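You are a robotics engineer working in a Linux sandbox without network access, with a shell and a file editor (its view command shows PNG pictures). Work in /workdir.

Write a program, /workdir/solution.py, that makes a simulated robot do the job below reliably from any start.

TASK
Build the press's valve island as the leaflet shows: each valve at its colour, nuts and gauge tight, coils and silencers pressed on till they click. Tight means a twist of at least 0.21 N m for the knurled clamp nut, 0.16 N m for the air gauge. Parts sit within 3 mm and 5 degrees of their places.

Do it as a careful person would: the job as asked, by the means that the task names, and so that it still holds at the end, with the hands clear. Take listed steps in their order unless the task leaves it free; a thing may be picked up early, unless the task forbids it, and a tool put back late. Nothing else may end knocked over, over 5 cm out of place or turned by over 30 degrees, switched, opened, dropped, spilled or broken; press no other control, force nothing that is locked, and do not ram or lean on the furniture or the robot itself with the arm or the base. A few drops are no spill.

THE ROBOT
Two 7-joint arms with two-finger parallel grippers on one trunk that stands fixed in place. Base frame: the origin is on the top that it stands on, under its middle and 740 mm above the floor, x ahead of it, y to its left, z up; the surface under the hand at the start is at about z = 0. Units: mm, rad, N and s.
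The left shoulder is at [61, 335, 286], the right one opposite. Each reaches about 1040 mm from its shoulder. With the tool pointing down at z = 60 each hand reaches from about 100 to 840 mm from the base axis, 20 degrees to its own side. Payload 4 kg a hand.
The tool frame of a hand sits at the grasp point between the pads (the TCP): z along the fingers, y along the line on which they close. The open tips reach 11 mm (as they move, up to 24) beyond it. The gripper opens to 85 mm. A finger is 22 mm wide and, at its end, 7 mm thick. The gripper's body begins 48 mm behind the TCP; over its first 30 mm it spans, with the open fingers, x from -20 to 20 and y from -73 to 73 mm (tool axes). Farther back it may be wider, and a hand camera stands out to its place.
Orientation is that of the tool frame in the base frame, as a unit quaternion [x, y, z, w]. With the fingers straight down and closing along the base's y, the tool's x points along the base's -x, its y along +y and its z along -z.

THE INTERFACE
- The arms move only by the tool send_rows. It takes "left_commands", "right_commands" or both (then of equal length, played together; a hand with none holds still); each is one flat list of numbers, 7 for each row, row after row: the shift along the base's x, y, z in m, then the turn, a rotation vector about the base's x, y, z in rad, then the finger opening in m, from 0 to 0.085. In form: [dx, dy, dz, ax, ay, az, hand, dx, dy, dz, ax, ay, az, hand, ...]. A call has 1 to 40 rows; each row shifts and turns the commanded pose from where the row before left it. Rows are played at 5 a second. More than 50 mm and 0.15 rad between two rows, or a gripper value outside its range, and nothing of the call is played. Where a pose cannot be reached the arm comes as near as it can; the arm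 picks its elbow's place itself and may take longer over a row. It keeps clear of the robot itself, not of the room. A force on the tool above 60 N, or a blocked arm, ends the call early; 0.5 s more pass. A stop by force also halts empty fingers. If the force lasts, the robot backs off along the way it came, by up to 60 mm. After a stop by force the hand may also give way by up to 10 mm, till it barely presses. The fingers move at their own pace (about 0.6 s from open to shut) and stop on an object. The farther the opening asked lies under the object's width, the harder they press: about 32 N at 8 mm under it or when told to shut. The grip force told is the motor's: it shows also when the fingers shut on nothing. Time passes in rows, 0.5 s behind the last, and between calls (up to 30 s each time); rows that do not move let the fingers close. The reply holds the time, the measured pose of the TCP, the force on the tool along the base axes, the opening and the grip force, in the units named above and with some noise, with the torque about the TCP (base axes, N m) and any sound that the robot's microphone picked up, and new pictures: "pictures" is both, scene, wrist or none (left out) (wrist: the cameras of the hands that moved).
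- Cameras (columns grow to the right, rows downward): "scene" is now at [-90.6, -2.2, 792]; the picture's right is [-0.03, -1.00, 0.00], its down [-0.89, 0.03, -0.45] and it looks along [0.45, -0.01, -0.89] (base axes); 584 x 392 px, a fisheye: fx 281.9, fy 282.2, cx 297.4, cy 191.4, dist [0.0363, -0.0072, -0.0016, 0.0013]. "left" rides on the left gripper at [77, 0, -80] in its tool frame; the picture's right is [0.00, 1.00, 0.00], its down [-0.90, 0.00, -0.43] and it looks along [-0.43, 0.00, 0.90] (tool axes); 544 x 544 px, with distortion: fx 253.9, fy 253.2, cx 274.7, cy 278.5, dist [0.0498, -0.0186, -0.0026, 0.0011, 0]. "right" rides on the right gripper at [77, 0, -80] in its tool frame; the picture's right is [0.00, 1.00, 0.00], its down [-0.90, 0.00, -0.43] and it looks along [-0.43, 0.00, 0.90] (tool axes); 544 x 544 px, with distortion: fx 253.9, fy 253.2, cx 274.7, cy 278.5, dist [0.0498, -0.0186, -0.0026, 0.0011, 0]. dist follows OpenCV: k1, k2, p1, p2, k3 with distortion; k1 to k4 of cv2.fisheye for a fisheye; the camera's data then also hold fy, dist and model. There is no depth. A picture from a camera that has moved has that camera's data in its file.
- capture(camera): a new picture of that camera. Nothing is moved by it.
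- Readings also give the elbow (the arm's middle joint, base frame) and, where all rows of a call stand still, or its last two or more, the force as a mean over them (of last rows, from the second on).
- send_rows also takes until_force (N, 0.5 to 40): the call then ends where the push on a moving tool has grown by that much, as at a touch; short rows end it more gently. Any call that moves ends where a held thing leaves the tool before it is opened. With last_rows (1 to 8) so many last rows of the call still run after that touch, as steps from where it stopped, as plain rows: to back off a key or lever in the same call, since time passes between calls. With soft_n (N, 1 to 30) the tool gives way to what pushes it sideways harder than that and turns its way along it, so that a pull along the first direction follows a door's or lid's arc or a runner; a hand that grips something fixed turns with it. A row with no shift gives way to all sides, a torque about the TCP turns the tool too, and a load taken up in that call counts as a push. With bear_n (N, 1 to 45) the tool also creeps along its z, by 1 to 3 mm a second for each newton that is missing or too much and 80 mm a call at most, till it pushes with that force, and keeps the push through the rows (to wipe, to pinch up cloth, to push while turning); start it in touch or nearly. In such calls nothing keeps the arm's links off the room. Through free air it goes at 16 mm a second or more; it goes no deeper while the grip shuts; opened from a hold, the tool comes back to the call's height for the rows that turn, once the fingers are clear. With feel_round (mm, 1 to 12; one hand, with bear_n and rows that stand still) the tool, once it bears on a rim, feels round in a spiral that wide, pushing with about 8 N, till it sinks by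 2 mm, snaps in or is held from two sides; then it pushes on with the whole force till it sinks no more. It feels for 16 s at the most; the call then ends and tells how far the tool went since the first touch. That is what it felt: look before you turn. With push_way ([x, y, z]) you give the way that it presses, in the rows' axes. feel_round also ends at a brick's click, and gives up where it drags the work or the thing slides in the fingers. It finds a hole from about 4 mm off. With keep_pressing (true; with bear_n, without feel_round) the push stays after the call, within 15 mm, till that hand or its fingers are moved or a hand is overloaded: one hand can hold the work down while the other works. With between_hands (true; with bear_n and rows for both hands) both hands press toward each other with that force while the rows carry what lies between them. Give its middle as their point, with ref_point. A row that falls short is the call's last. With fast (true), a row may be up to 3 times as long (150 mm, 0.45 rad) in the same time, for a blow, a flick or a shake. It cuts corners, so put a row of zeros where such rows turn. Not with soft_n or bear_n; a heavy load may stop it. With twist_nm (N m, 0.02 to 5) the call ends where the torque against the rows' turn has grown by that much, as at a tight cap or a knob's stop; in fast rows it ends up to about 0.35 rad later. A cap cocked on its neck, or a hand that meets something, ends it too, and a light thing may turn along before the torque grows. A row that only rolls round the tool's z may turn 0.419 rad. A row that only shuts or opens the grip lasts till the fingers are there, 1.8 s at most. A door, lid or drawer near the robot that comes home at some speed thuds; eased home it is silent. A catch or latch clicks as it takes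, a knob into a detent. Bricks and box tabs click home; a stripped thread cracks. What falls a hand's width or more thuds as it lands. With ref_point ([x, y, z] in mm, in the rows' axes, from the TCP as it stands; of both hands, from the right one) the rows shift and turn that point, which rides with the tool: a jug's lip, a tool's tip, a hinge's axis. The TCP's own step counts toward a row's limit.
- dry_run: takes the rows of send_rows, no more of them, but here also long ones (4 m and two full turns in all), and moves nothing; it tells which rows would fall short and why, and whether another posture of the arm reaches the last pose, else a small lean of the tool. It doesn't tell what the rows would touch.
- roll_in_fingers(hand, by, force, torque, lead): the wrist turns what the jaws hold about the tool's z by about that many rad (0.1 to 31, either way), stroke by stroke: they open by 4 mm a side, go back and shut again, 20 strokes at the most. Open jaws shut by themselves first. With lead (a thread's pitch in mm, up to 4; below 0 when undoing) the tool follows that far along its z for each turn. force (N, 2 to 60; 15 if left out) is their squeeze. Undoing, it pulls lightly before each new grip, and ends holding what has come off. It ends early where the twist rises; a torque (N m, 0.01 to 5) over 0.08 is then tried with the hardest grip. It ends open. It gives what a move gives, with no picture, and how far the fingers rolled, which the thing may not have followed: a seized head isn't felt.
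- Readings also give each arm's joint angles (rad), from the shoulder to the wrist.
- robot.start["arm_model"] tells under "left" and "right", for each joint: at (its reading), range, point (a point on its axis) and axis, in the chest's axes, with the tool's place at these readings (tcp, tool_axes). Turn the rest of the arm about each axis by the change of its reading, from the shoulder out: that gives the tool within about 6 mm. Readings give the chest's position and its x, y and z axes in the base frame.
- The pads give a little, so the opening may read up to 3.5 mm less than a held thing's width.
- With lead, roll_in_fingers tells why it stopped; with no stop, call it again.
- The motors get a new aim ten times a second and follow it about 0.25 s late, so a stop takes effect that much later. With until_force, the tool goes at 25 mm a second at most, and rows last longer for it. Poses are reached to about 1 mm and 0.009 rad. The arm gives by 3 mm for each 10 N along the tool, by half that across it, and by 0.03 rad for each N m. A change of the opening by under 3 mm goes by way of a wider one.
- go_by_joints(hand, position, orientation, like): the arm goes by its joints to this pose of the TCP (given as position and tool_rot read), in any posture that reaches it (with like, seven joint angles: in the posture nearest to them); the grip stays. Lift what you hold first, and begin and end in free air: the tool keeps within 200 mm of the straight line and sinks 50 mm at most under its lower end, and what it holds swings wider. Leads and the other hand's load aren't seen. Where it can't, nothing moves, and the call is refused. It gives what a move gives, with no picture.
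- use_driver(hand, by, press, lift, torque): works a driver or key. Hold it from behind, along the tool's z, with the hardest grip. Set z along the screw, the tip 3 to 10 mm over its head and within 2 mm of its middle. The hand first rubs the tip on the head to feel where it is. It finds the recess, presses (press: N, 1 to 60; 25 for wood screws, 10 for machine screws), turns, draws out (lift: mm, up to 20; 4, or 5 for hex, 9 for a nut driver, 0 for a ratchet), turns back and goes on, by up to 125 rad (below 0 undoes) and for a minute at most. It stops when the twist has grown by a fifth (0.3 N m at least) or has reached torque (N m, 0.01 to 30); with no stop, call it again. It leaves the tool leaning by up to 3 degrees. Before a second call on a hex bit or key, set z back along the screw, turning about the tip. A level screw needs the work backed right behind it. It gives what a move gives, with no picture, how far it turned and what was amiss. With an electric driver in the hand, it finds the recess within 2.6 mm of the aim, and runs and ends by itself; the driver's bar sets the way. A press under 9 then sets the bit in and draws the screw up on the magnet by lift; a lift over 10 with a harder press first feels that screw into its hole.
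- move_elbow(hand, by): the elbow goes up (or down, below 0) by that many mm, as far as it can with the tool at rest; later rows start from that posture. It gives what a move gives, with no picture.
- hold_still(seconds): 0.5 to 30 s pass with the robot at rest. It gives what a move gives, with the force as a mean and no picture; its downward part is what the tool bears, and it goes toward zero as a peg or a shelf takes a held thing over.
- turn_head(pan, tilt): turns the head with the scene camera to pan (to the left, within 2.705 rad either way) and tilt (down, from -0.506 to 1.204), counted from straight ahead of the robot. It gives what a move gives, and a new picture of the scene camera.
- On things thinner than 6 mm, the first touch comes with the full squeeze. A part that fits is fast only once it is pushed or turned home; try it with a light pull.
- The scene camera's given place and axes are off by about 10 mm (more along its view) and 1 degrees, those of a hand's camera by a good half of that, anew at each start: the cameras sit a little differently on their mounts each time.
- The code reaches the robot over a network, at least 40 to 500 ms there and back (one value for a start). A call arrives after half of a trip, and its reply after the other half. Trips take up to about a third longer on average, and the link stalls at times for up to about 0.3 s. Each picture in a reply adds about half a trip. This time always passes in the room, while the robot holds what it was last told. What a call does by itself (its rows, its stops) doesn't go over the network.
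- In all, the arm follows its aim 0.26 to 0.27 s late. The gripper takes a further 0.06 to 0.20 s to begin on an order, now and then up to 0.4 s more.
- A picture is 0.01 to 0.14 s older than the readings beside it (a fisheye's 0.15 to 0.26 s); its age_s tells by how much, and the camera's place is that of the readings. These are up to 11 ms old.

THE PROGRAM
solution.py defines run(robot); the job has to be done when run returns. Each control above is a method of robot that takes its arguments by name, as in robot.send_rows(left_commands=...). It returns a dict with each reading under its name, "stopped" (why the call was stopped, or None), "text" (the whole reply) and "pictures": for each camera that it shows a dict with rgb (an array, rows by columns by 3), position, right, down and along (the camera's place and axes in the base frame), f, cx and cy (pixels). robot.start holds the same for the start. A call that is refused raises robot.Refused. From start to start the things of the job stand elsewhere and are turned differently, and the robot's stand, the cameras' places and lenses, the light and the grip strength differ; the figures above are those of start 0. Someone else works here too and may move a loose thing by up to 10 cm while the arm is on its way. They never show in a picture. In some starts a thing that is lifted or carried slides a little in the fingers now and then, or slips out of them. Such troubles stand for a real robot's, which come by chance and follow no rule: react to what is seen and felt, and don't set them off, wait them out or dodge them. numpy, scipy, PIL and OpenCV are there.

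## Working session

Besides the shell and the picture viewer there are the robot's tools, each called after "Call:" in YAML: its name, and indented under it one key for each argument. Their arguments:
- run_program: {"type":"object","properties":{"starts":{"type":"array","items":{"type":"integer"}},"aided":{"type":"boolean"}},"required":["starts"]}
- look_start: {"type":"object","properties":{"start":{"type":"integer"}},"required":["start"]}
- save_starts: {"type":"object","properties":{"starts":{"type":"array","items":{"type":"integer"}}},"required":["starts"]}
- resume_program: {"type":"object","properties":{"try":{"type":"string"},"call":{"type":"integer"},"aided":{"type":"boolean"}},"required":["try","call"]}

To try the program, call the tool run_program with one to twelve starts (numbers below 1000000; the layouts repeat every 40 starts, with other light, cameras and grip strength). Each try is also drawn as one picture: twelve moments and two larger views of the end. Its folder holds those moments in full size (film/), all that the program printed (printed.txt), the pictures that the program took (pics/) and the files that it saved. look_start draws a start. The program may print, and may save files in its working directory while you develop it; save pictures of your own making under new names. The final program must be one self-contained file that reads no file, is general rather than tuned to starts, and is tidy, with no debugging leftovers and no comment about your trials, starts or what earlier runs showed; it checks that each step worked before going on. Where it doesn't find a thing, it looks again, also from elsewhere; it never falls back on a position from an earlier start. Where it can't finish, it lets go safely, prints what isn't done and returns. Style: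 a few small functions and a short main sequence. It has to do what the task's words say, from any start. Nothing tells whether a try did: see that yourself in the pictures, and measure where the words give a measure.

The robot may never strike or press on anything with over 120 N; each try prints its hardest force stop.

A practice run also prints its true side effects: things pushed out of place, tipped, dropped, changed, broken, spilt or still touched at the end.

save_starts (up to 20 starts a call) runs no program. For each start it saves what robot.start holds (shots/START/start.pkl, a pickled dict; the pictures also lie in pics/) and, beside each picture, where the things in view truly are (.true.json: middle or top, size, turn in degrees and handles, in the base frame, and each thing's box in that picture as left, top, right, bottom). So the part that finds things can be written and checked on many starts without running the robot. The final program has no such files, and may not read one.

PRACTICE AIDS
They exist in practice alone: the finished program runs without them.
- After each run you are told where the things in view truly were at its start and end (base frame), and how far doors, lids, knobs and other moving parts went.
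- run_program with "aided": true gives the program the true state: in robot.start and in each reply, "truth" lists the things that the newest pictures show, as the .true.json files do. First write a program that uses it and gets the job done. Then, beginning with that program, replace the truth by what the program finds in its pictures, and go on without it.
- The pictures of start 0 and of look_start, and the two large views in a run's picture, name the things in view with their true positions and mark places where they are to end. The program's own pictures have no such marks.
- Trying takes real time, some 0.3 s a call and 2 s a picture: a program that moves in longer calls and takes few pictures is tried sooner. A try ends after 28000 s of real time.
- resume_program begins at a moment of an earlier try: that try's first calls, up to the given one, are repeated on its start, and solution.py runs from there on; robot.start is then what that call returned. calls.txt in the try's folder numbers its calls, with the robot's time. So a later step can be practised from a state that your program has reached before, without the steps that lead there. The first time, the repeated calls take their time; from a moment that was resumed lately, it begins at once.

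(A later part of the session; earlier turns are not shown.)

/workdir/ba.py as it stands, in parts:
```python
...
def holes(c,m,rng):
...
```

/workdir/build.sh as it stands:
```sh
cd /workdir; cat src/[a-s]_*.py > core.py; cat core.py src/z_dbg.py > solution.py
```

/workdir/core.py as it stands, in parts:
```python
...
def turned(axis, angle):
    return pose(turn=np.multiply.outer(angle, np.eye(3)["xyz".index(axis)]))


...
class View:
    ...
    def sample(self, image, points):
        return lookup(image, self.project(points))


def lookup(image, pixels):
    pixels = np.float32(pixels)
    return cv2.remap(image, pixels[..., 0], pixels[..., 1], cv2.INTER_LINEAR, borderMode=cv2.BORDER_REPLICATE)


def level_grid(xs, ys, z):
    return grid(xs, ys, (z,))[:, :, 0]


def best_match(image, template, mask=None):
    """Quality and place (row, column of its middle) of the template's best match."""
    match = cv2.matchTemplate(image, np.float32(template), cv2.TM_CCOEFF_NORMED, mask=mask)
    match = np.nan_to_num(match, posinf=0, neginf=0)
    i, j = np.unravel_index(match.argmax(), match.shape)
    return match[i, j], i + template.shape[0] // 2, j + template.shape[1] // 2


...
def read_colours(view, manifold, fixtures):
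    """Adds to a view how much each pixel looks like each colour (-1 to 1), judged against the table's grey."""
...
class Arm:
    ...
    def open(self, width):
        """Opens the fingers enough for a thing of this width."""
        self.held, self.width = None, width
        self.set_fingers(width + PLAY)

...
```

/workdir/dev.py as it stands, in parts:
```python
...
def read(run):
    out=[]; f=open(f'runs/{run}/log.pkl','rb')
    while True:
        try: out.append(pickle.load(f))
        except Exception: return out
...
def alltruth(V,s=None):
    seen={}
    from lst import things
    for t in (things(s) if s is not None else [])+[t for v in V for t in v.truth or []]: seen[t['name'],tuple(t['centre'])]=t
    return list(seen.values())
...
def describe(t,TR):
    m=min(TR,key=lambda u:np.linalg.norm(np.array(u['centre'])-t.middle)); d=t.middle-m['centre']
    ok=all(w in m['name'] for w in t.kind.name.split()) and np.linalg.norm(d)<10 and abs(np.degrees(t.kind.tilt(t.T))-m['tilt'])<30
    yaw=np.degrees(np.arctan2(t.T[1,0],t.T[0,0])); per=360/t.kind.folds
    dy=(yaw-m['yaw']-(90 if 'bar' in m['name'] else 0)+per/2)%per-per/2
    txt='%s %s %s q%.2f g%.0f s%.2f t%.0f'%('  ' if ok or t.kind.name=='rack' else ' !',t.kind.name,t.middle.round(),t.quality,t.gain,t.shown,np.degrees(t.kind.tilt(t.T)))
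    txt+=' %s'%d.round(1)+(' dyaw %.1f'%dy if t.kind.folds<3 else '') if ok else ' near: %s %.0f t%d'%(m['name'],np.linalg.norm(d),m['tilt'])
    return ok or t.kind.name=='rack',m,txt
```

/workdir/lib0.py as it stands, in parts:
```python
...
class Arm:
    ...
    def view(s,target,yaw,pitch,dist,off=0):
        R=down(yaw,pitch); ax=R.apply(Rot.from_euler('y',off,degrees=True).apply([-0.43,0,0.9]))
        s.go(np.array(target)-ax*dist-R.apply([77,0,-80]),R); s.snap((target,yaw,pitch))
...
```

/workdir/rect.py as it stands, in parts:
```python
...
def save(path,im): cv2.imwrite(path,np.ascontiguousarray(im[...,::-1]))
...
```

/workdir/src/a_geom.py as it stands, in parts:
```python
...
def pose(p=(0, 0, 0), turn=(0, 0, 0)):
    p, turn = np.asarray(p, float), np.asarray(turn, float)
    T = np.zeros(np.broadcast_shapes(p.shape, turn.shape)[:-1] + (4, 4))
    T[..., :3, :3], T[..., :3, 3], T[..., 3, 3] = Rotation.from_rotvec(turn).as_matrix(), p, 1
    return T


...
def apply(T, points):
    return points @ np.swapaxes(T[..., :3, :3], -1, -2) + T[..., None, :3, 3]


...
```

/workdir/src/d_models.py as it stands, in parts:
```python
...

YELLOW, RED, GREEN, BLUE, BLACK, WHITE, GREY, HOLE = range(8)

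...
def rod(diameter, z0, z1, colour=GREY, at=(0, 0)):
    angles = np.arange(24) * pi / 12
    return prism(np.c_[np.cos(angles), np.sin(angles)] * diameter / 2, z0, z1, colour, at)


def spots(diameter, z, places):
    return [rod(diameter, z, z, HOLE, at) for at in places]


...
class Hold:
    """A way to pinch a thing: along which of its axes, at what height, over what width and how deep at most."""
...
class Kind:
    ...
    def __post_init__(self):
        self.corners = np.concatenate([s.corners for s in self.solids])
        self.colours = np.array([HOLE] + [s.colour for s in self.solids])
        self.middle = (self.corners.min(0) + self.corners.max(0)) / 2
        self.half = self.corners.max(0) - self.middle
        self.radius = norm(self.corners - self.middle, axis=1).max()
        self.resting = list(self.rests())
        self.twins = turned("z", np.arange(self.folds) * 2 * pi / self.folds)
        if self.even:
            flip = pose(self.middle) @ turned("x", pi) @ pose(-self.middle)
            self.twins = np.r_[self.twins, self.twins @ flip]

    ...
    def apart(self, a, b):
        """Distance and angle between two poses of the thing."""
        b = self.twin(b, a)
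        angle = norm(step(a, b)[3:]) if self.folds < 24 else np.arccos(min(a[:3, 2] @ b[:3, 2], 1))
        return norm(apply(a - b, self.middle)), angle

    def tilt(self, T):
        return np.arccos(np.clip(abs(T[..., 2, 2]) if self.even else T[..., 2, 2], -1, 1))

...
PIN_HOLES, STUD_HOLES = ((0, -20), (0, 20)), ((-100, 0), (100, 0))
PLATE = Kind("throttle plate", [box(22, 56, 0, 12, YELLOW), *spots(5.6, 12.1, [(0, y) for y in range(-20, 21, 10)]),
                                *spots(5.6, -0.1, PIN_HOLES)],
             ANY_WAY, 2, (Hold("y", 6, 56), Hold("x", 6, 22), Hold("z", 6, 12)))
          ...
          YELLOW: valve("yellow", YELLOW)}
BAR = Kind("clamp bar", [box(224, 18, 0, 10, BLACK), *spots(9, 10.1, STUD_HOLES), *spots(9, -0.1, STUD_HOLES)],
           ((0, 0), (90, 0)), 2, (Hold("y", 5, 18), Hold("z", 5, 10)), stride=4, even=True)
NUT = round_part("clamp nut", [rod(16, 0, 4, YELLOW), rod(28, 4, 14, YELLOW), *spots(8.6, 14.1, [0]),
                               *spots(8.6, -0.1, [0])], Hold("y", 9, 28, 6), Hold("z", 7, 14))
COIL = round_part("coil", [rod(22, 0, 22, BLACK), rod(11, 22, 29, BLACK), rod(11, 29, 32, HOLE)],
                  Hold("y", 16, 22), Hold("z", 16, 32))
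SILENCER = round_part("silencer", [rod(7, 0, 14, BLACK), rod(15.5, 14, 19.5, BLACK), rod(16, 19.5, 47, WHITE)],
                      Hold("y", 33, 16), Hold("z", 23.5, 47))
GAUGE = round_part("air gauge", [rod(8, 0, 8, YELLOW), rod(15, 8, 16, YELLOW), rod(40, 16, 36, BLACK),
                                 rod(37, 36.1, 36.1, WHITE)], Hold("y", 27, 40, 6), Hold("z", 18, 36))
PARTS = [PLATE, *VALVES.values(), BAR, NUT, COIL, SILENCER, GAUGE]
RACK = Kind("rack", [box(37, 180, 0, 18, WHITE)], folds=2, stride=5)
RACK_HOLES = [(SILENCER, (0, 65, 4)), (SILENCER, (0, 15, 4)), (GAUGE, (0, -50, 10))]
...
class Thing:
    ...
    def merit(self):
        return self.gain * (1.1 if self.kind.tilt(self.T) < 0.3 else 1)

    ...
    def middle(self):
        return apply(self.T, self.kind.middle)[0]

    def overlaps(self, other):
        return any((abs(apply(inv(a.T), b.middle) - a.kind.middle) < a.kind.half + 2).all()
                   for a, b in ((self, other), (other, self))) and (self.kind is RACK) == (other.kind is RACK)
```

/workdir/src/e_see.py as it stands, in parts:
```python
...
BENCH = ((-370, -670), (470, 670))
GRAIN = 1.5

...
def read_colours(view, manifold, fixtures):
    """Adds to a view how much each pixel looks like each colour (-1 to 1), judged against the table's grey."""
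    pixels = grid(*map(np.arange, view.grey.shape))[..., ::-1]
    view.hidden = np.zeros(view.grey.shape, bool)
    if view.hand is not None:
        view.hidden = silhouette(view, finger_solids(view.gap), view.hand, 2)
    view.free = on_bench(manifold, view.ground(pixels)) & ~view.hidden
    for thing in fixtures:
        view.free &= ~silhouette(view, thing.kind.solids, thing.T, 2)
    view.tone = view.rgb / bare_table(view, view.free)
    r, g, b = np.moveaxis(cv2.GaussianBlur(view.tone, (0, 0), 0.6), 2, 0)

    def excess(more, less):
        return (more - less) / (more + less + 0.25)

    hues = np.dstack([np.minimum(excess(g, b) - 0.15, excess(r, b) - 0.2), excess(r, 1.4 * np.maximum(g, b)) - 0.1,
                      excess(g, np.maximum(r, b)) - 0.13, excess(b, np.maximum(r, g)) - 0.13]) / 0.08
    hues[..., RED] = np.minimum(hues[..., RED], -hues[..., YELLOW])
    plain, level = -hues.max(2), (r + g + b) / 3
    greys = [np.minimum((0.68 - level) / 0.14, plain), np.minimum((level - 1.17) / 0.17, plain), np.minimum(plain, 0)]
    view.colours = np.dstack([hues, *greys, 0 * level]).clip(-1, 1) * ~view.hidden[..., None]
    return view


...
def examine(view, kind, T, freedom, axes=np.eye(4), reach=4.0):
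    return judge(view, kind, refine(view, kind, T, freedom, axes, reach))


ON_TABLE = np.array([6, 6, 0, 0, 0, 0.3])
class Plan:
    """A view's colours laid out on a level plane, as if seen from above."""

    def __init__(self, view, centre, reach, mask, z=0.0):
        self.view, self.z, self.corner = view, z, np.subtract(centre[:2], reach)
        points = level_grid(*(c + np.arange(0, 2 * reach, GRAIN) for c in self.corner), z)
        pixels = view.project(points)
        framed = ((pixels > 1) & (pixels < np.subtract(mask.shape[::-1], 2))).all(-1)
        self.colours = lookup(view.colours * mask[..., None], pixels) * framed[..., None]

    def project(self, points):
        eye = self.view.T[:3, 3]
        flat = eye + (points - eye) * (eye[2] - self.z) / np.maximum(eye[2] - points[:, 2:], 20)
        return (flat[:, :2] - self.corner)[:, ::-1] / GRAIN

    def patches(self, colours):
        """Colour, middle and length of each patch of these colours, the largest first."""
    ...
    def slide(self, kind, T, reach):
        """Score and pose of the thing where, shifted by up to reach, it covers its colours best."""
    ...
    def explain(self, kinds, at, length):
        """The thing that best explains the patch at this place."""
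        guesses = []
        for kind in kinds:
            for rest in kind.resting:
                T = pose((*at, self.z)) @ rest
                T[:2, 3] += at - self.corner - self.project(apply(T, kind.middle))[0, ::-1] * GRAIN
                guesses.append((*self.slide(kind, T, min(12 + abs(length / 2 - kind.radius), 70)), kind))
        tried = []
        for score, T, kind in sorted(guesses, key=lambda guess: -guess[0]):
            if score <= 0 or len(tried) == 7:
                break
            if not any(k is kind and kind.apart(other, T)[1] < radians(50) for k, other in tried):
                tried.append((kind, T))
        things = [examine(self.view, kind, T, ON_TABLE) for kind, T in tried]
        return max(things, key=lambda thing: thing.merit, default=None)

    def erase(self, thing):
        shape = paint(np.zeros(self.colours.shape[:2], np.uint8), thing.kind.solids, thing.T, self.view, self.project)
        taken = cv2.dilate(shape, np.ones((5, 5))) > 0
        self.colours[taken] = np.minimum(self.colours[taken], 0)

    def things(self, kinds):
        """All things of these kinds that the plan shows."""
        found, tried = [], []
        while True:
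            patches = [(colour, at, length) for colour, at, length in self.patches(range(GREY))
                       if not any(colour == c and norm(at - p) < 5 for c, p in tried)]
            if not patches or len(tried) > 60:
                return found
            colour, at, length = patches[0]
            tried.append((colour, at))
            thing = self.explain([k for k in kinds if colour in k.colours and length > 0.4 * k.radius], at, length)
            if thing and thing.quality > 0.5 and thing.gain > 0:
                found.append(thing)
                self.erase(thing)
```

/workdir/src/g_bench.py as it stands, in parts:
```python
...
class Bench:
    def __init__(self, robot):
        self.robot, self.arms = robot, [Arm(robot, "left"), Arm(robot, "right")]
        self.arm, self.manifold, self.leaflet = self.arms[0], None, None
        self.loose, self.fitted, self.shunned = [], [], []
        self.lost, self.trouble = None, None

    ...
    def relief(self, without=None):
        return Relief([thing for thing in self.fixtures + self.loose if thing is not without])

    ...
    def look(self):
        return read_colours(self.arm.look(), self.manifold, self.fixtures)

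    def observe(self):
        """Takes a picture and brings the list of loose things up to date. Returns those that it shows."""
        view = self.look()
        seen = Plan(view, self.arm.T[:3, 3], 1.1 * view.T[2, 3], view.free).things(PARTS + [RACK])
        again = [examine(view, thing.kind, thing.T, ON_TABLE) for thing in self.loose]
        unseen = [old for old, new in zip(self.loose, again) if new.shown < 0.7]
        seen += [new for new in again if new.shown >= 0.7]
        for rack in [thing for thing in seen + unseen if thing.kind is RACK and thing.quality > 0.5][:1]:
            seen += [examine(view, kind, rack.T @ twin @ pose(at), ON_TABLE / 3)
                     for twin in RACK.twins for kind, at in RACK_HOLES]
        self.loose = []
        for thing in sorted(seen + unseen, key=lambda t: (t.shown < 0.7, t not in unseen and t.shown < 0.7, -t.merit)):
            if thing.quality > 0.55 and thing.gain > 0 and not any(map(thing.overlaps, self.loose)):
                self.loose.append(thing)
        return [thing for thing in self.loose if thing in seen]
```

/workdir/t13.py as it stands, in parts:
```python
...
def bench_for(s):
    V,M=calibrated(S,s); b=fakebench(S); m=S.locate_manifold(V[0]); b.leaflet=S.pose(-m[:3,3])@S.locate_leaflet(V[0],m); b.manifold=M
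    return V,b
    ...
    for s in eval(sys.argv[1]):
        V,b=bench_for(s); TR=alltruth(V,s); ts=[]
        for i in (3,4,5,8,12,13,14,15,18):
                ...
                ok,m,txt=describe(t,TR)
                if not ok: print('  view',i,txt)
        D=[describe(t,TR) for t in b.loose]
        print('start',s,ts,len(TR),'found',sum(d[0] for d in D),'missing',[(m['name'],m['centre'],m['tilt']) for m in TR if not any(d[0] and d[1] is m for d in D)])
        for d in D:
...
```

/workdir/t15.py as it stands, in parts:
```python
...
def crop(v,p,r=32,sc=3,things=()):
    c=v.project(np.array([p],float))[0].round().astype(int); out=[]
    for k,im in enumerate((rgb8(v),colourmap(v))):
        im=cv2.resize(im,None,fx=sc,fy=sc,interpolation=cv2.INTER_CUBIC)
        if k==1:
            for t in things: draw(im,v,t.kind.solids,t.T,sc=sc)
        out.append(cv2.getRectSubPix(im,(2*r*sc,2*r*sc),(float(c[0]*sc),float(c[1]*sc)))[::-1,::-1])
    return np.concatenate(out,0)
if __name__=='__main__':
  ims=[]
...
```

View /workdir/pics/m.png

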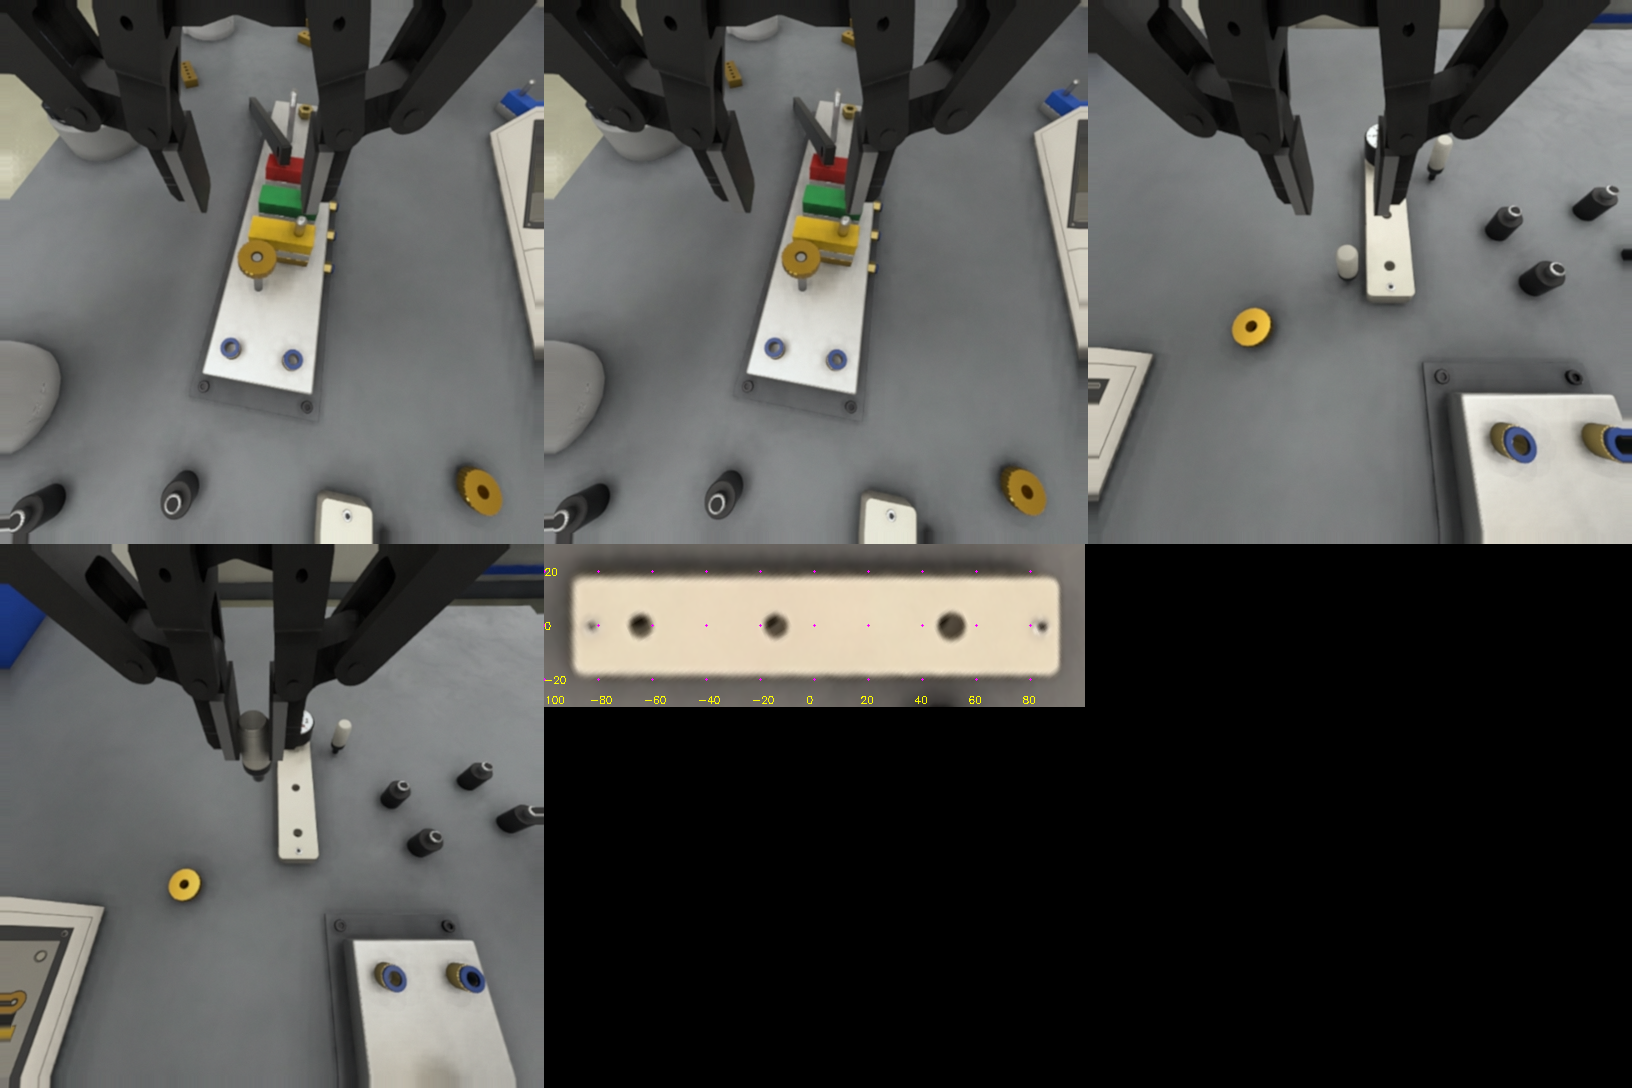

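```bash
cd /workdir && python3 - <<'E'
s=open('src/d_models.py').read()
s=s.replace("BLACK, WHITE, GREY, HOLE = range(8)","BLACK, WHITE, PALE, GREY, HOLE = range(9)")
s=s.replace("""rod(15.5, 14, 19.5, BLACK), rod(16, 19.5, 47, WHITE)],
                      Hold""","""rod(15.5, 14, 19.5, BLACK), rod(16, 19.5, 46.9, PALE),
                                   rod(15.5, 47, 47, WHITE)], Hold""")
s=s.replace("np.arccos(min(a[:3, 2] @ b[:3, 2], 1))","np.arccos(np.clip(a[:3, 2] @ b[:3, 2], -1, 1))")
s=s.replace("""        return any((abs(apply(inv(a.T), b.middle) - a.kind.middle) < a.kind.half + 2).all()
                   for a, b in ((self, other), (other, self))) and (self.kind is RACK) == (other.kind is RACK)""",
"""        return any((abs(apply(inv(a.T), b.middle) - a.kind.middle) < a.kind.half + (4, 4, 20 if a.kind is RACK else 4)).all()
                   for a, b in ((self, other), (other, self)))""")
open('src/d_models.py','w').write(s)
s=open('src/e_see.py').read()
s=s.replace("""    greys = [np.minimum((0.68 - level) / 0.14, plain), np.minimum((level - 1.17) / 0.17, plain), np.minimum(plain, 0)]
    view.colours = np.dstack([hues, *greys, 0 * level]).clip(-1, 1) * ~view.hidden[..., None]
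""","""    greys = np.dstack([(0.68 - level) / 0.14, (level - 1.17) / 0.17, (level - 1.03).clip(-0.05) / 0.25, 0 * level])
    view.colours = np.dstack([hues, np.minimum(greys, plain[..., None]), 0 * level]).clip(-1, 1)
    view.colours[view.hidden] = 0
""")
s=s.replace("self.patches(range(GREY))","self.patches(range(PALE))")
s=s.replace("GRAIN = 1.5","GRAIN = 1.75")
s=s.replace("""    def __init__(self, view, centre, reach, mask, z=0.0):
        self.view, self.z, self.corner = view, z, np.subtract(centre[:2], reach)
        points = level_grid(*(c + np.arange(0, 2 * reach, GRAIN) for c in self.corner), z)
        pixels = view.project(points)
        framed = ((pixels > 1) & (pixels < np.subtract(mask.shape[::-1], 2))).all(-1)
        self.colours = lookup(view.colours * mask[..., None], pixels) * framed[..., None]
""","""    def __init__(self, view, mask, z=0.0):
        self.view, self.mask, self.z, self.reach = view, mask, z, 1.05 * view.T[2, 3]
        self.corner = view.T[:2, 3] - self.reach
        points = level_grid(*(c + np.arange(0, 2 * self.reach, GRAIN) for c in self.corner), z)
        self.colours = view.sample(view.colours, points) * self.covers(points)[..., None]

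    def covers(self, points):
        pixels = self.view.project(points)
        framed = ((pixels > 1) & (pixels < np.subtract(self.mask.shape[::-1], 2))).all(-1)
        near = norm(points[..., :2] - self.view.T[:2, 3], axis=-1) < self.reach
        return framed & near & (lookup(np.uint8(self.mask), pixels) > 0)
""")
s=s.replace("""            if thing and thing.quality > 0.5 and thing.gain > 0:
                found.append(thing)
                self.erase(thing)""","""            if thing and thing.quality > 0.55 and thing.gain > 0:
                found += [thing] * (thing.shown > 0.7)
                self.erase(thing)


def in_rack(view, rack):
    \"\"\"The parts that stand in the rack's holes.\"\"\"
    around, options = level_grid(np.arange(-14, 15), np.arange(-14, 15), 0), []
    for T in rack.T @ RACK.twins:
        score, parts = 0, []
        for kind, foot in RACK_HOLES:
            patch = view.sample(view.grey, apply(T, around + (*foot[:2], 18)))
            empty = best_match(patch, norm(around[2:-2, 2:-2], axis=-1).clip(3.5, 5.5))[0]
            part = examine(view, kind, T @ pose(foot), ON_TABLE / 8)
            score += 1 if empty > 0.8 else part.quality
            parts += [part] * (empty <= 0.8 and part.quality > (0.65 if kind is GAUGE else 0.35))
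        options.append((score, parts))
    return max(options, key=lambda option: option[0])[1]""")
s=s.replace("found += [thing] * (thing.shown > 0.7)","found += [thing] if thing.shown > 0.7 else []")
s=s.replace("parts += [part] * (empty <= 0.8 and part.quality > (0.65 if kind is GAUGE else 0.35))","if empty <= 0.8 and part.quality > (0.65 if kind is GAUGE else 0.35):\n                parts.append(part)")
open('src/e_see.py','w').write(s)
s=open('src/g_bench.py').read()
a=s.index("        view = self.look()\n")
s=s[:a]+'''        view = self.look()
        plan = Plan(view, view.free)
        if self.rack is None:
            racks = [rack for rack in Plan(view, view.free).things([RACK]) if rack.quality > 0.7 and rack.shown > 0.9]
            self.rack = racks[0] if racks else None
        seen, racked, unseen = [], [], []
        if self.rack:
            plan.erase(self.rack)
            rack = examine(view, RACK, self.rack.T, ON_TABLE / 3)
            self.rack = rack if rack.shown > 0.6 and rack.quality > 0.7 else self.rack
            racked = [part for part in in_rack(view, self.rack) if plan.shows(part)]
        for old in self.loose:
            new = examine(view, old.kind, old.T, ON_TABLE)
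            if not plan.shows(new):
                unseen.append(old)
            elif new.quality > 0.55 and not (self.rack and self.rack.overlaps(new)):
                seen.append(new)
        for thing in seen + racked:
            if thing in racked or norm((thing.middle - self.arm.T[:3, 3])[:2]) > 60:
                plan.erase(thing)
        seen += [thing for thing in plan.things(PARTS) if not (self.rack and self.rack.overlaps(thing))]
        self.loose = []
        for thing in racked + sorted(seen, key=lambda thing: -thing.merit) + unseen:
            if not any(map(thing.overlaps, self.loose)):
                self.loose.append(thing)
        return [thing for thing in self.loose if thing not in unseen]
'''
s=s.replace("self.arm, self.manifold, self.leaflet = self.arms[0], None, None","self.arm, self.manifold, self.leaflet, self.rack = self.arms[0], None, None, None")
s=s.replace("self.fixtures + self.loose if thing is not without]","[*self.fixtures, *self.loose, self.rack] if thing and thing is not without]")
open('src/g_bench.py','w').write(s)
s=open('src/e_see.py').read()
s=s.replace("""    def project(self, points):
        eye = self.view.T""","""    def shows(self, thing):
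        return thing.shown > 0.7 and self.covers(thing.middle[None, None]).all()

    def project(self, points):
        eye = self.view.T""")
s=s.replace("found += [thing] if thing.shown > 0.7 else []","found += [thing] if self.shows(thing) else []")
s=s.replace("""            thing = self.explain([k for k in kinds if colour in k.colours and length > 0.4 * k.radius], at, length)""","""            thing = self.explain([k for k in kinds if colour in k.colours and length > 0.4 * k.radius], at, length)""")
s=s.replace("self.patches(range(PALE))","self.patches(colours)").replace("        found, tried = [], []\n        while","        found, tried, colours = [], [], {c for kind in kinds for c in kind.colours if c < PALE}\n        while")
open('src/e_see.py','w').write(s)
s=open('t13.py').read()
s=s.replace("TR=alltruth(V,s); ts=[]","TR=[m for m in alltruth(V,s) if m['name']!='leaflet']; ts=[]").replace("if not ok: print('  view'","if not ok and not (t.kind.name in ('air gauge','silencer') and not any(t.kind.name in m['name'] and np.linalg.norm(m['centre']-t.middle)<50 for m in TR) and 'near' in txt and float(txt.split()[-2])>40): print('  view'")
s=s.replace("print('start',s,ts,","print('start',s,ts,b.rack and (b.rack.middle-b.manifold[:3,3]).round(1),")
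open('t13.py','w').write(s)
E
sh build.sh; (python3 t13.py "(2,3,8,9)" > o1.txt 2>&1 & python3 t13.py "(10,11,19,21)" > o2.txt 2>&1; wait); cat o1.txt o2.txt
```

```text
  view 15  ! coil [287. 412.  11.] q0.78 g1939 s1.00 t90 near: blue valve 79 t0
start 2 [4.8, 3.5, 4.0, 1.0, 1.0, 1.8, 1.0, 2.6, 0.5] [  78.3 -333.8    9. ] 16 found 15 missing [('black clamp bar', [295.0, 506.0, 5.0], 0)]
  final  ! coil [287. 412.  11.] q0.78 g1939 s1.00 t90 near: blue valve 79 t0
  final  ! silencer [ 353. -319.   27.] q0.73 g690 s1.00 t0 near: white silencer 144 t90
  final  ! air gauge [ 355. -384.   28.] q0.85 g3901 s1.00 t0 near: black coil 125 t0
  view 3  ! clamp nut [ 93. 224.  14.] q0.74 g1359 s1.00 t90 near: throttle plate 21 t0
  view 4  ! throttle plate [ 96. 205.  11.] q0.94 g2635 s1.00 t90 near: throttle plate 6 t0
  view 5  ! silencer [ 448. -212.   24.] q0.83 g1828 s1.00 t0 near: white silencer 42 t0
  view 5  ! throttle plate [ 93. 205.  11.] q0.74 g1956 s1.00 t90 near: throttle plate 5 t0
  view 13  ! silencer [ 447. -213.   24.] q0.97 g828 s1.00 t0 near: white silencer 41 t0
  view 14  ! silencer [ 447. -214.   24.] q0.99 g427 s1.00 t0 near: white silencer 40 t0
  view 15  ! throttle plate [ 93. 203.  11.] q0.73 g1346 s1.00 t90 near: throttle plate 5 t0
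  view 18  ! throttle plate [ 96. 203.  11.] q0.61 g3303 s1.00 t90 near: throttle plate 6 t0
  view 18  ! silencer [ 448. -212.   24.] q0.86 g1185 s1.00 t0 near: white silencer 42 t0
start 3 [5.2, 4.6, 5.4, 1.6, 1.2, 2.1, 2.1, 2.3, 1.2] [  78.3 -335.5    9. ] 16 found 15 missing [('throttle plate', [93.0, 204.0, 6.0], 0)]
  final  ! throttle plate [ 96. 203.  11.] q0.61 g3303 s1.00 t90 near: throttle plate 6 t0
  final  ! silencer [ 448. -212.   24.] q0.86 g1185 s1.00 t0 near: white silencer 42 t0
  final  ! air gauge [ 453. -316.   18.] q0.77 g2864 s1.00 t0 near: white silencer 62 t0
  view 4  ! throttle plate [224. 160.   6.] q0.85 g1960 s1.00 t180 near: yellow valve 22 t0
  view 5  ! throttle plate [234. 171.   6.] q0.83 g3531 s1.00 t180 near: yellow valve 19 t0
  view 13  ! coil [ 225. -488.   16.] q0.58 g479 s1.00 t0 near: air gauge 15 t180
  view 15  ! throttle plate [235. 170.   6.] q0.82 g2393 s1.00 t180 near: yellow valve 19 t0
start 8 [4.7, 4.3, 5.7, 0.6, 3.3, 3.3, 1.8, 1.8, 1.4] [  79.1 -335.7    9. ] 18 found 16 missing [('yellow valve', [236.0, 165.0, 24.0], 0), ('air gauge', [210.0, -492.0, 18.0], 180)]
  final  ! throttle plate [235. 170.   6.] q0.82 g2393 s1.00 t180 near: yellow valve 19 t0
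  final  ! coil [ 225. -488.   16.] q0.58 g479 s1.00 t0 near: air gauge 15 t180
start 9 [2.3, 3.3, 4.3, 0.7, 2.9, 3.2, 0.9, 2.4, 2.4] [  78.6 -334.6    9. ] 18 found 18 missing []
  view 4  ! throttle plate [330. 139.   6.] q0.87 g1324 s1.00 t180 near: throttle plate 2 t0
  view 5  ! throttle plate [331. 141.   6.] q0.93 g4119 s1.00 t180 near: throttle plate 1 t0
  view 14  ! throttle plate [331. 141.   6.] q0.96 g1782 s1.00 t180 near: throttle plate 0 t0
  view 15  ! throttle plate [331. 141.   6.] q0.91 g2942 s1.00 t180 near: throttle plate 0 t0
start 10 [2.9, 3.1, 3.7, 0.5, 2.7, 2.0, 1.8, 2.5, 1.3] [  80.3 -335.2    9. ] 17 found 16 missing [('throttle plate', [331.0, 141.0, 6.0], 0)]
  final  ! throttle plate [331. 141.   6.] q0.91 g2942 s1.00 t180 near: throttle plate 0 t0
  final  ! air gauge [ 265. -622.   18.] q0.69 g3980 s1.00 t0 near: black coil 110 t0
  view 3  ! throttle plate [501. 262.   6.] q0.83 g1914 s1.00 t180 near: yellow valve 20 t0
  view 4  ! throttle plate [500. 272.   6.] q0.88 g3075 s1.00 t180 near: yellow valve 18 t0
  view 4  ! yellow valve [381. 188.  28.] q0.68 g500 s1.00 t90 near: throttle plate 27 t0
  view 13  ! clamp nut [ 482. -137.   14.] q0.91 g800 s1.00 t90 near: knurled clamp nut 8 t0
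  view 13  ! silencer [ 356. -181.    8.] q0.61 g635 s1.00 t90 near: white silencer 22 t0
  view 14  ! clamp nut [ 483. -132.   14.] q0.84 g733 s1.00 t90 near: knurled clamp nut 8 t0
  view 18  ! clamp nut [ 480. -129.   14.] q0.82 g1289 s1.00 t90 near: knurled clamp nut 10 t0
start 11 [7.4, 2.6, 7.4, 1.0, 1.0, 2.4, 2.0, 3.3, 1.9] [  78.1 -334.7    9. ] 16 found 14 missing [('knurled clamp nut', [485.0, -135.0, 7.0], 0), ('yellow valve', [498.0, 270.0, 24.0], 0)]
  final  ! clamp nut [ 480. -129.   14.] q0.82 g1289 s1.00 t90 near: knurled clamp nut 10 t0
  final  ! air gauge [ 304. -324.   20.] q0.80 g4633 s0.88 t90 near: black coil 83 t0
  final  ! silencer [ 352. -269.   28.] q0.80 g574 s1.00 t0 near: black coil 81 t0
  final  ! throttle plate [500. 272.   6.] q0.88 g3075 s1.00 t180 near: yellow valve 18 t0
start 19 [4.1, 4.2, 4.1, 1.6, 0.7, 1.5, 0.8, 1.7, 0.4] [  80.7 -335.5    9. ] 18 found 15 missing [('green valve', [99.0, 681.0, 24.0], 0), ('throttle plate', [68.0, 612.0, 6.0], 0), ('throttle plate', [200.0, 688.0, 6.0], 0)]
start 21 [5.1, 3.9, 3.2, 1.5, 0.4, 1.3, 1.9, 1.7, 1.6] [  82.1 -338.7    9. ] 18 found 17 missing [('throttle plate', [178.0, 607.0, 6.0], 0)]
```

```bash
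cd /workdir && cat > t17.py <<'E'
import core as S, numpy as np, sys
from dev import *
from t13 import bench_for
from t15 import crop
ims=[]
def truepose(m,kind):
    T=S.turned('z',np.radians(m['yaw']+(90 if 'bar' in m['name'] else 0)))@S.turned('y',np.radians(m['tilt']))@S.pose(-kind.middle); T[:3,3]+=m['centre']; return T
def kindof(m): return next(k for k in S.PARTS if all(w in m['name'] for w in k.name.split()))
if __name__=='__main__':
  for s,i,p in [(8,4,(236,165)),(8,5,(236,165)),(11,4,(498,270)),(11,3,(498,270)),(8,13,(210,-492)),(8,12,(210,-492)),(11,14,(485,-135)),(11,18,(485,-135)),(3,4,(93,204)),(3,5,(93,204)),(10,4,(331,141)),(10,5,(331,141)),(10,14,(331,141)),(2,15,(295,506)),(2,3,(295,506)),(2,4,(295,506))]:
    V,b=bench_for(s); v=S.read_colours(V[i],b.manifold,b.fixtures); m=min(alltruth(V,s),key=lambda m:np.hypot(*np.subtract(m['centre'][:2],p))); k=kindof(m)
    t=S.examine(v,k,truepose(m,k),S.ON_TABLE); print(s,i,k.name,(t.middle-m['centre']).round(1),round(t.quality,2),round(t.gain),round(t.shown,2)); ims.append(crop(v,m['centre'],things=[t]))
  save('pics/m.png',mont(ims,8))
E
python3 t17.py
```

```text
8 4 yellow valve [ 0.5 -0.7  0. ] 0.9 1754 1.0
8 5 yellow valve [-1.2 -2.2  0. ] 0.97 3436 1.0
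11 4 yellow valve [-0.8  0.7  0. ] 0.98 3105 1.0
11 3 yellow valve [-1.8  2.5  0. ] 0.95 1769 1.0
8 13 air gauge [ 0.1 -1.1  0. ] 0.41 782 1.0
8 12 air gauge [-0.6 -1.2  0. ] 1.0 2165 1.0
11 14 clamp nut [-0.6  0.9  0. ] 0.96 1097 1.0
11 18 clamp nut [-1.3  0.3  0. ] 0.95 1494 1.0
3 4 throttle plate [-1.2  0.4  0. ] 0.93 2672 1.0
3 5 throttle plate [-0.5  0.4  0. ] 0.93 2617 1.0
10 4 throttle plate [-1.  -1.7  0. ] 0.79 1286 1.0
10 5 throttle plate [0.4 0.3 0. ] 0.91 4069 1.0
10 14 throttle plate [-0.4  0.   0. ] 0.94 1741 1.0
2 15 clamp bar [0. 0. 0.] 0.0 -3948 0.21
2 3 clamp bar [0.  0.5 0. ] 0.0 -7811 1.0
2 4 clamp bar [-0. -0.  0.] 0.0 -2004 0.05
```

View /workdir/pics/m.png

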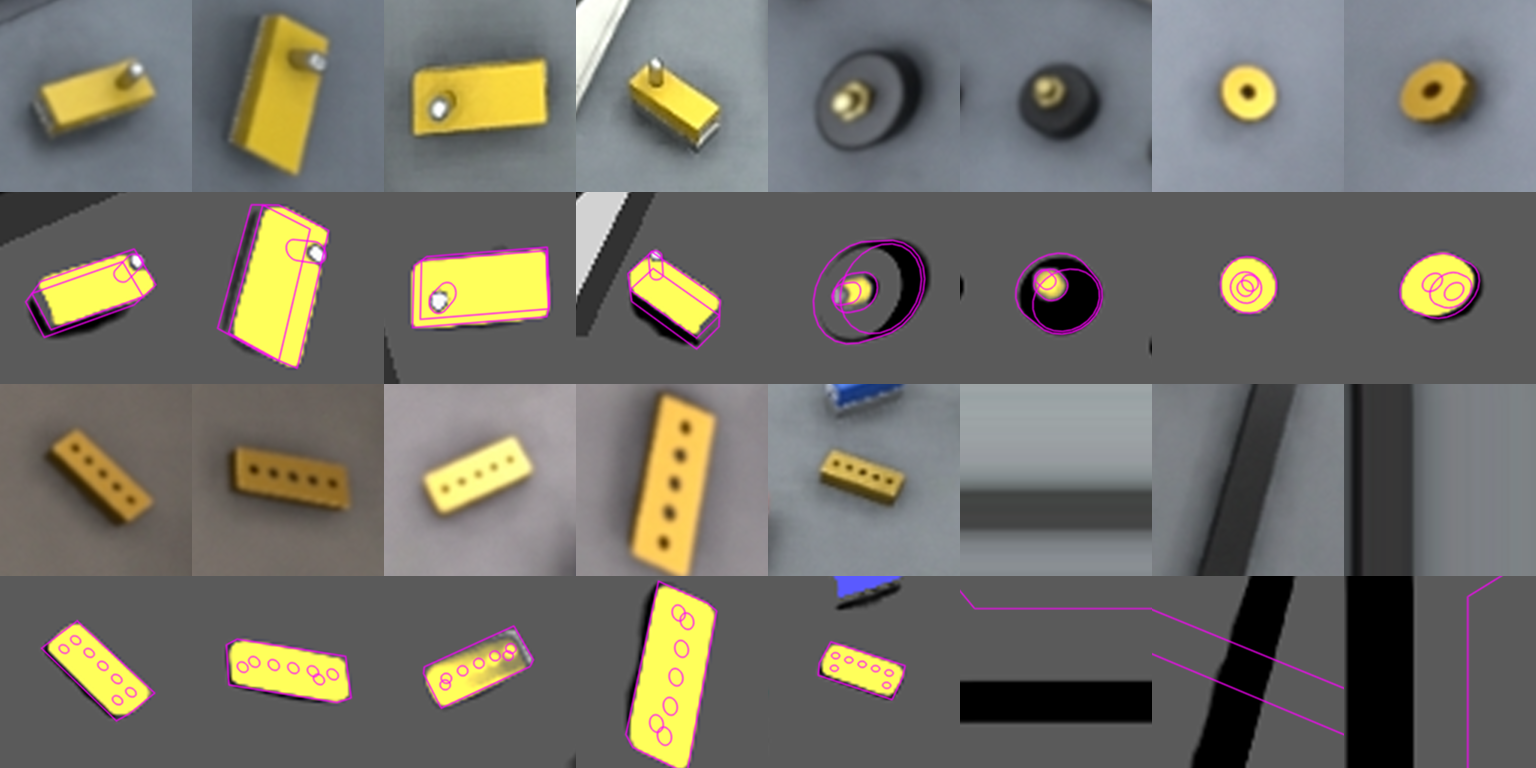

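```bash
cd /workdir && python3 - <<'E'
s=open('src/d_models.py').read()
s=s.replace("WHITE, PALE, GREY, HOLE = range(9)","WHITE, PALE, HOLE, GREY, ANY = range(10)")
s=s.replace("np.array([HOLE] + [s.colour","np.array([ANY] + [s.colour")
s=s.replace("*spots(5.6, 12.1,","*spots(4.8, 12.1,").replace("*spots(5.6, -0.1,","*spots(4.8, -0.1,")
s=s.replace("def spots(diameter, z, places):\n    return [rod(diameter, z, z, HOLE, at)","def spots(diameter, z, places, colour=HOLE):\n    return [rod(diameter, z, z, colour, at)")
s=s.replace("""*spots(9, 10.1, STUD_HOLES), *spots(9, -0.1, STUD_HOLES)],
""","""*spots(9, 10.1, STUD_HOLES, ANY),
                         *spots(9, -0.1, STUD_HOLES, ANY)],
""")
s=s.replace("rod(11, 29, 32, HOLE)","rod(11, 29, 32, ANY)")
s=s.replace("""rod(15, 8, 16, YELLOW), rod(40, 16, 36, BLACK),
                                 rod(37, 36.1, 36.1, WHITE)], Hold("y", 27, 40, 6), Hold("z", 18, 36))""","""rod(15, 8, 15.9, YELLOW), rod(38, 16, 16, GREY),
                                 rod(40, 16, 36, BLACK), rod(37, 36.1, 36.1, WHITE)],
                   Hold("y", 27, 40, 6), Hold("z", 18, 36))""")
s=s.replace("return self.gain * (1.1 if","return self.gain * self.quality * (1.1 if")
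open('src/d_models.py','w').write(s)
s=open('src/e_see.py').read()
s=s.replace("""    view.colours = np.dstack([hues, np.minimum(greys, plain[..., None]), 0 * level]).clip(-1, 1)
""","""    greys = np.minimum(greys, plain[..., None])
    disc = cv2.getStructuringElement(cv2.MORPH_ELLIPSE, (2 * int(6 * view.K[0, 0] / view.T[2, 3]) + 1,) * 2)
    holes = (0.82 - level / cv2.morphologyEx(level, cv2.MORPH_CLOSE, disc).clip(0.05)) / 0.12
    hues[..., YELLOW] = np.minimum(hues[..., YELLOW], -holes)
    view.colours = np.dstack([hues, greys[..., :3], holes, greys[..., 3], 0 * level]).clip(-1, 1)
""")
s=s.replace("key=lambda guess: -guess[0]):\n            if score <= 0 or len(tried) == 7:","key=lambda guess: -guess[0]):\n            if score <= 0 or len(tried) == 8:")
s=s.replace("""                guesses.append((*self.slide(kind, T, min(12 + abs(length / 2 - kind.radius), 70)), kind))
""","""                score, T = self.slide(kind, T, min(12 + abs(length / 2 - kind.radius), 70))
                guesses.append((score * (1.3 if kind.tilt(T) < 0.3 else 1), T, kind))
""")
open('src/e_see.py','w').write(s)
s=open('dev.py').read().replace("-(90 if 'bar' in m['name'] else 0)",""); open('dev.py','w').write(s)
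s=open('t17.py').read().replace("+(90 if 'bar' in m['name'] else 0)",""); open('t17.py','w').write(s)
E
sh build.sh; python3 t17.py; (python3 t13.py "(2,3,8,9)" > o1.txt 2>&1 & python3 t13.py "(10,11,19,21)" > o2.txt 2>&1; wait); cat o1.txt o2.txt
```

```text
8 4 yellow valve [ 0.4 -0.7  0. ] 0.92 1782 1.0
8 5 yellow valve [-1.1 -2.2  0. ] 1.0 3342 1.0
11 4 yellow valve [-0.9  0.7  0. ] 0.99 3089 1.0
11 3 yellow valve [-2.   2.4  0. ] 0.97 1671 1.0
8 13 air gauge [-0.4 -0.9  0. ] 0.77 1331 1.0
8 12 air gauge [-0.3 -0.3  0. ] 0.87 1012 1.0
11 14 clamp nut [-0.7  0.7  0. ] 1.0 1153 1.0
11 18 clamp nut [-1.5  0.4  0. ] 0.72 983 1.0
3 4 throttle plate [-1.1  0.4  0. ] 0.75 1849 1.0
3 5 throttle plate [-0.9  0.3  0. ] 0.94 2288 1.0
10 4 throttle plate [-0.4 -1.3  0. ] 0.79 1440 1.0
10 5 throttle plate [0.3 0.5 0. ] 0.91 3937 1.0
10 14 throttle plate [-0.5 -0.2  0. ] 0.55 992 1.0
2 15 clamp bar [0.4 2.  0. ] 0.95 3598 0.27
2 3 clamp bar [0.4 0.4 0. ] 0.96 9135 1.0
2 4 clamp bar [0.6 0.9 0. ] 0.93 7941 0.35
  view 3  ! blue valve [345. 356.  11.] q0.91 g1449 s1.00 t90 near: blue valve 13 t0
  view 3  ! red valve [430. 139.  11.] q0.83 g1230 s1.00 t90 near: red valve 15 t0
  view 4  ! blue valve [343. 363.  11.] q0.88 g3131 s1.00 t90 near: blue valve 13 t0
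  view 15  ! coil [287. 412.  11.] q0.78 g1939 s1.00 t90 near: blue valve 79 t0
start 2 [6.0, 4.3, 4.4, 1.1, 1.5, 1.8, 1.1, 3.1, 0.5] [  78.3 -333.8    9. ] 16 found 14 missing [('black clamp bar', [295.0, 506.0, 5.0], 0), ('blue valve', [345.0, 360.0, 24.0], 0)]
  final  ! coil [287. 412.  11.] q0.78 g1939 s1.00 t90 near: blue valve 79 t0
  final  ! silencer [ 353. -319.   27.] q0.73 g690 s1.00 t0 near: white silencer 144 t90
  final  ! air gauge [ 355. -384.   28.] q0.85 g3901 s1.00 t0 near: black coil 125 t0
  final  ! blue valve [343. 363.  11.] q0.88 g3131 s1.00 t90 near: blue valve 13 t0
  view 5  ! silencer [ 448. -212.   24.] q0.83 g1828 s1.00 t0 near: white silencer 42 t0
  view 13  ! silencer [ 447. -213.   24.] q0.97 g828 s1.00 t0 near: white silencer 41 t0
  view 14  ! silencer [ 447. -214.   24.] q0.99 g427 s1.00 t0 near: white silencer 40 t0
  view 18  ! silencer [ 448. -212.   24.] q0.86 g1185 s1.00 t0 near: white silencer 42 t0
start 3 [4.0, 3.7, 5.1, 1.6, 0.9, 2.1, 1.9, 1.9, 1.0] [  78.3 -335.5    9. ] 16 found 16 missing []
  final  ! silencer [ 448. -212.   24.] q0.86 g1185 s1.00 t0 near: white silencer 42 t0
  final  ! air gauge [ 453. -316.   18.] q0.77 g2864 s1.00 t0 near: white silencer 62 t0
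start 8 [5.3, 4.0, 6.9, 0.7, 3.8, 2.6, 3.0, 2.3, 1.5] [  79.1 -335.7    9. ] 18 found 18 missing []
start 9 [3.7, 4.9, 8.7, 1.4, 5.1, 5.0, 1.5, 3.2, 4.6] [  78.6 -334.6    9. ] 18 found 18 missing []
start 10 [3.1, 3.6, 4.0, 0.5, 3.6, 2.5, 2.3, 2.5, 1.5] [  80.3 -335.2    9. ] 17 found 17 missing []
  final  ! air gauge [ 265. -622.   18.] q0.69 g3980 s1.00 t0 near: black coil 110 t0
  view 13  ! silencer [ 356. -181.    8.] q0.61 g635 s1.00 t90 near: white silencer 22 t0
  view 14  ! yellow valve [366. 179.  19.] q0.66 g781 s1.00 t158 near: throttle plate 13 t0
start 11 [4.8, 2.2, 5.9, 0.9, 0.9, 2.6, 2.2, 3.4, 1.7] [  78.1 -334.7    9. ] 16 found 16 missing []
  final  ! air gauge [ 304. -324.   20.] q0.78 g4511 s0.87 t90 near: black coil 83 t0
  final  ! silencer [ 352. -269.   28.] q0.80 g574 s1.00 t0 near: black coil 81 t0
  view 4  ! coil [ 337. -124.   11.] q0.83 g673 s1.00 t90 near: white silencer 17 t0
  view 14  ! clamp nut [369. 136.  14.] q0.87 g719 s1.00 t90 near: throttle plate 16 t0
  view 14  ! clamp nut [353. 158.   7.] q0.66 g606 s1.00 t0 near: throttle plate 14 t0
start 19 [4.3, 5.8, 5.1, 1.7, 0.7, 1.0, 3.6, 3.0, 0.6] [  80.7 -335.5    9. ] 18 found 15 missing [('green valve', [99.0, 681.0, 24.0], 0), ('throttle plate', [68.0, 612.0, 6.0], 0), ('throttle plate', [200.0, 688.0, 6.0], 0)]
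start 21 [7.5, 8.2, 6.2, 2.3, 0.7, 1.7, 2.5, 2.5, 2.7] [  82.1 -338.7    9. ] 18 found 16 missing [('throttle plate', [87.0, 561.0, 6.0], 0), ('throttle plate', [178.0, 607.0, 6.0], 0)]
```

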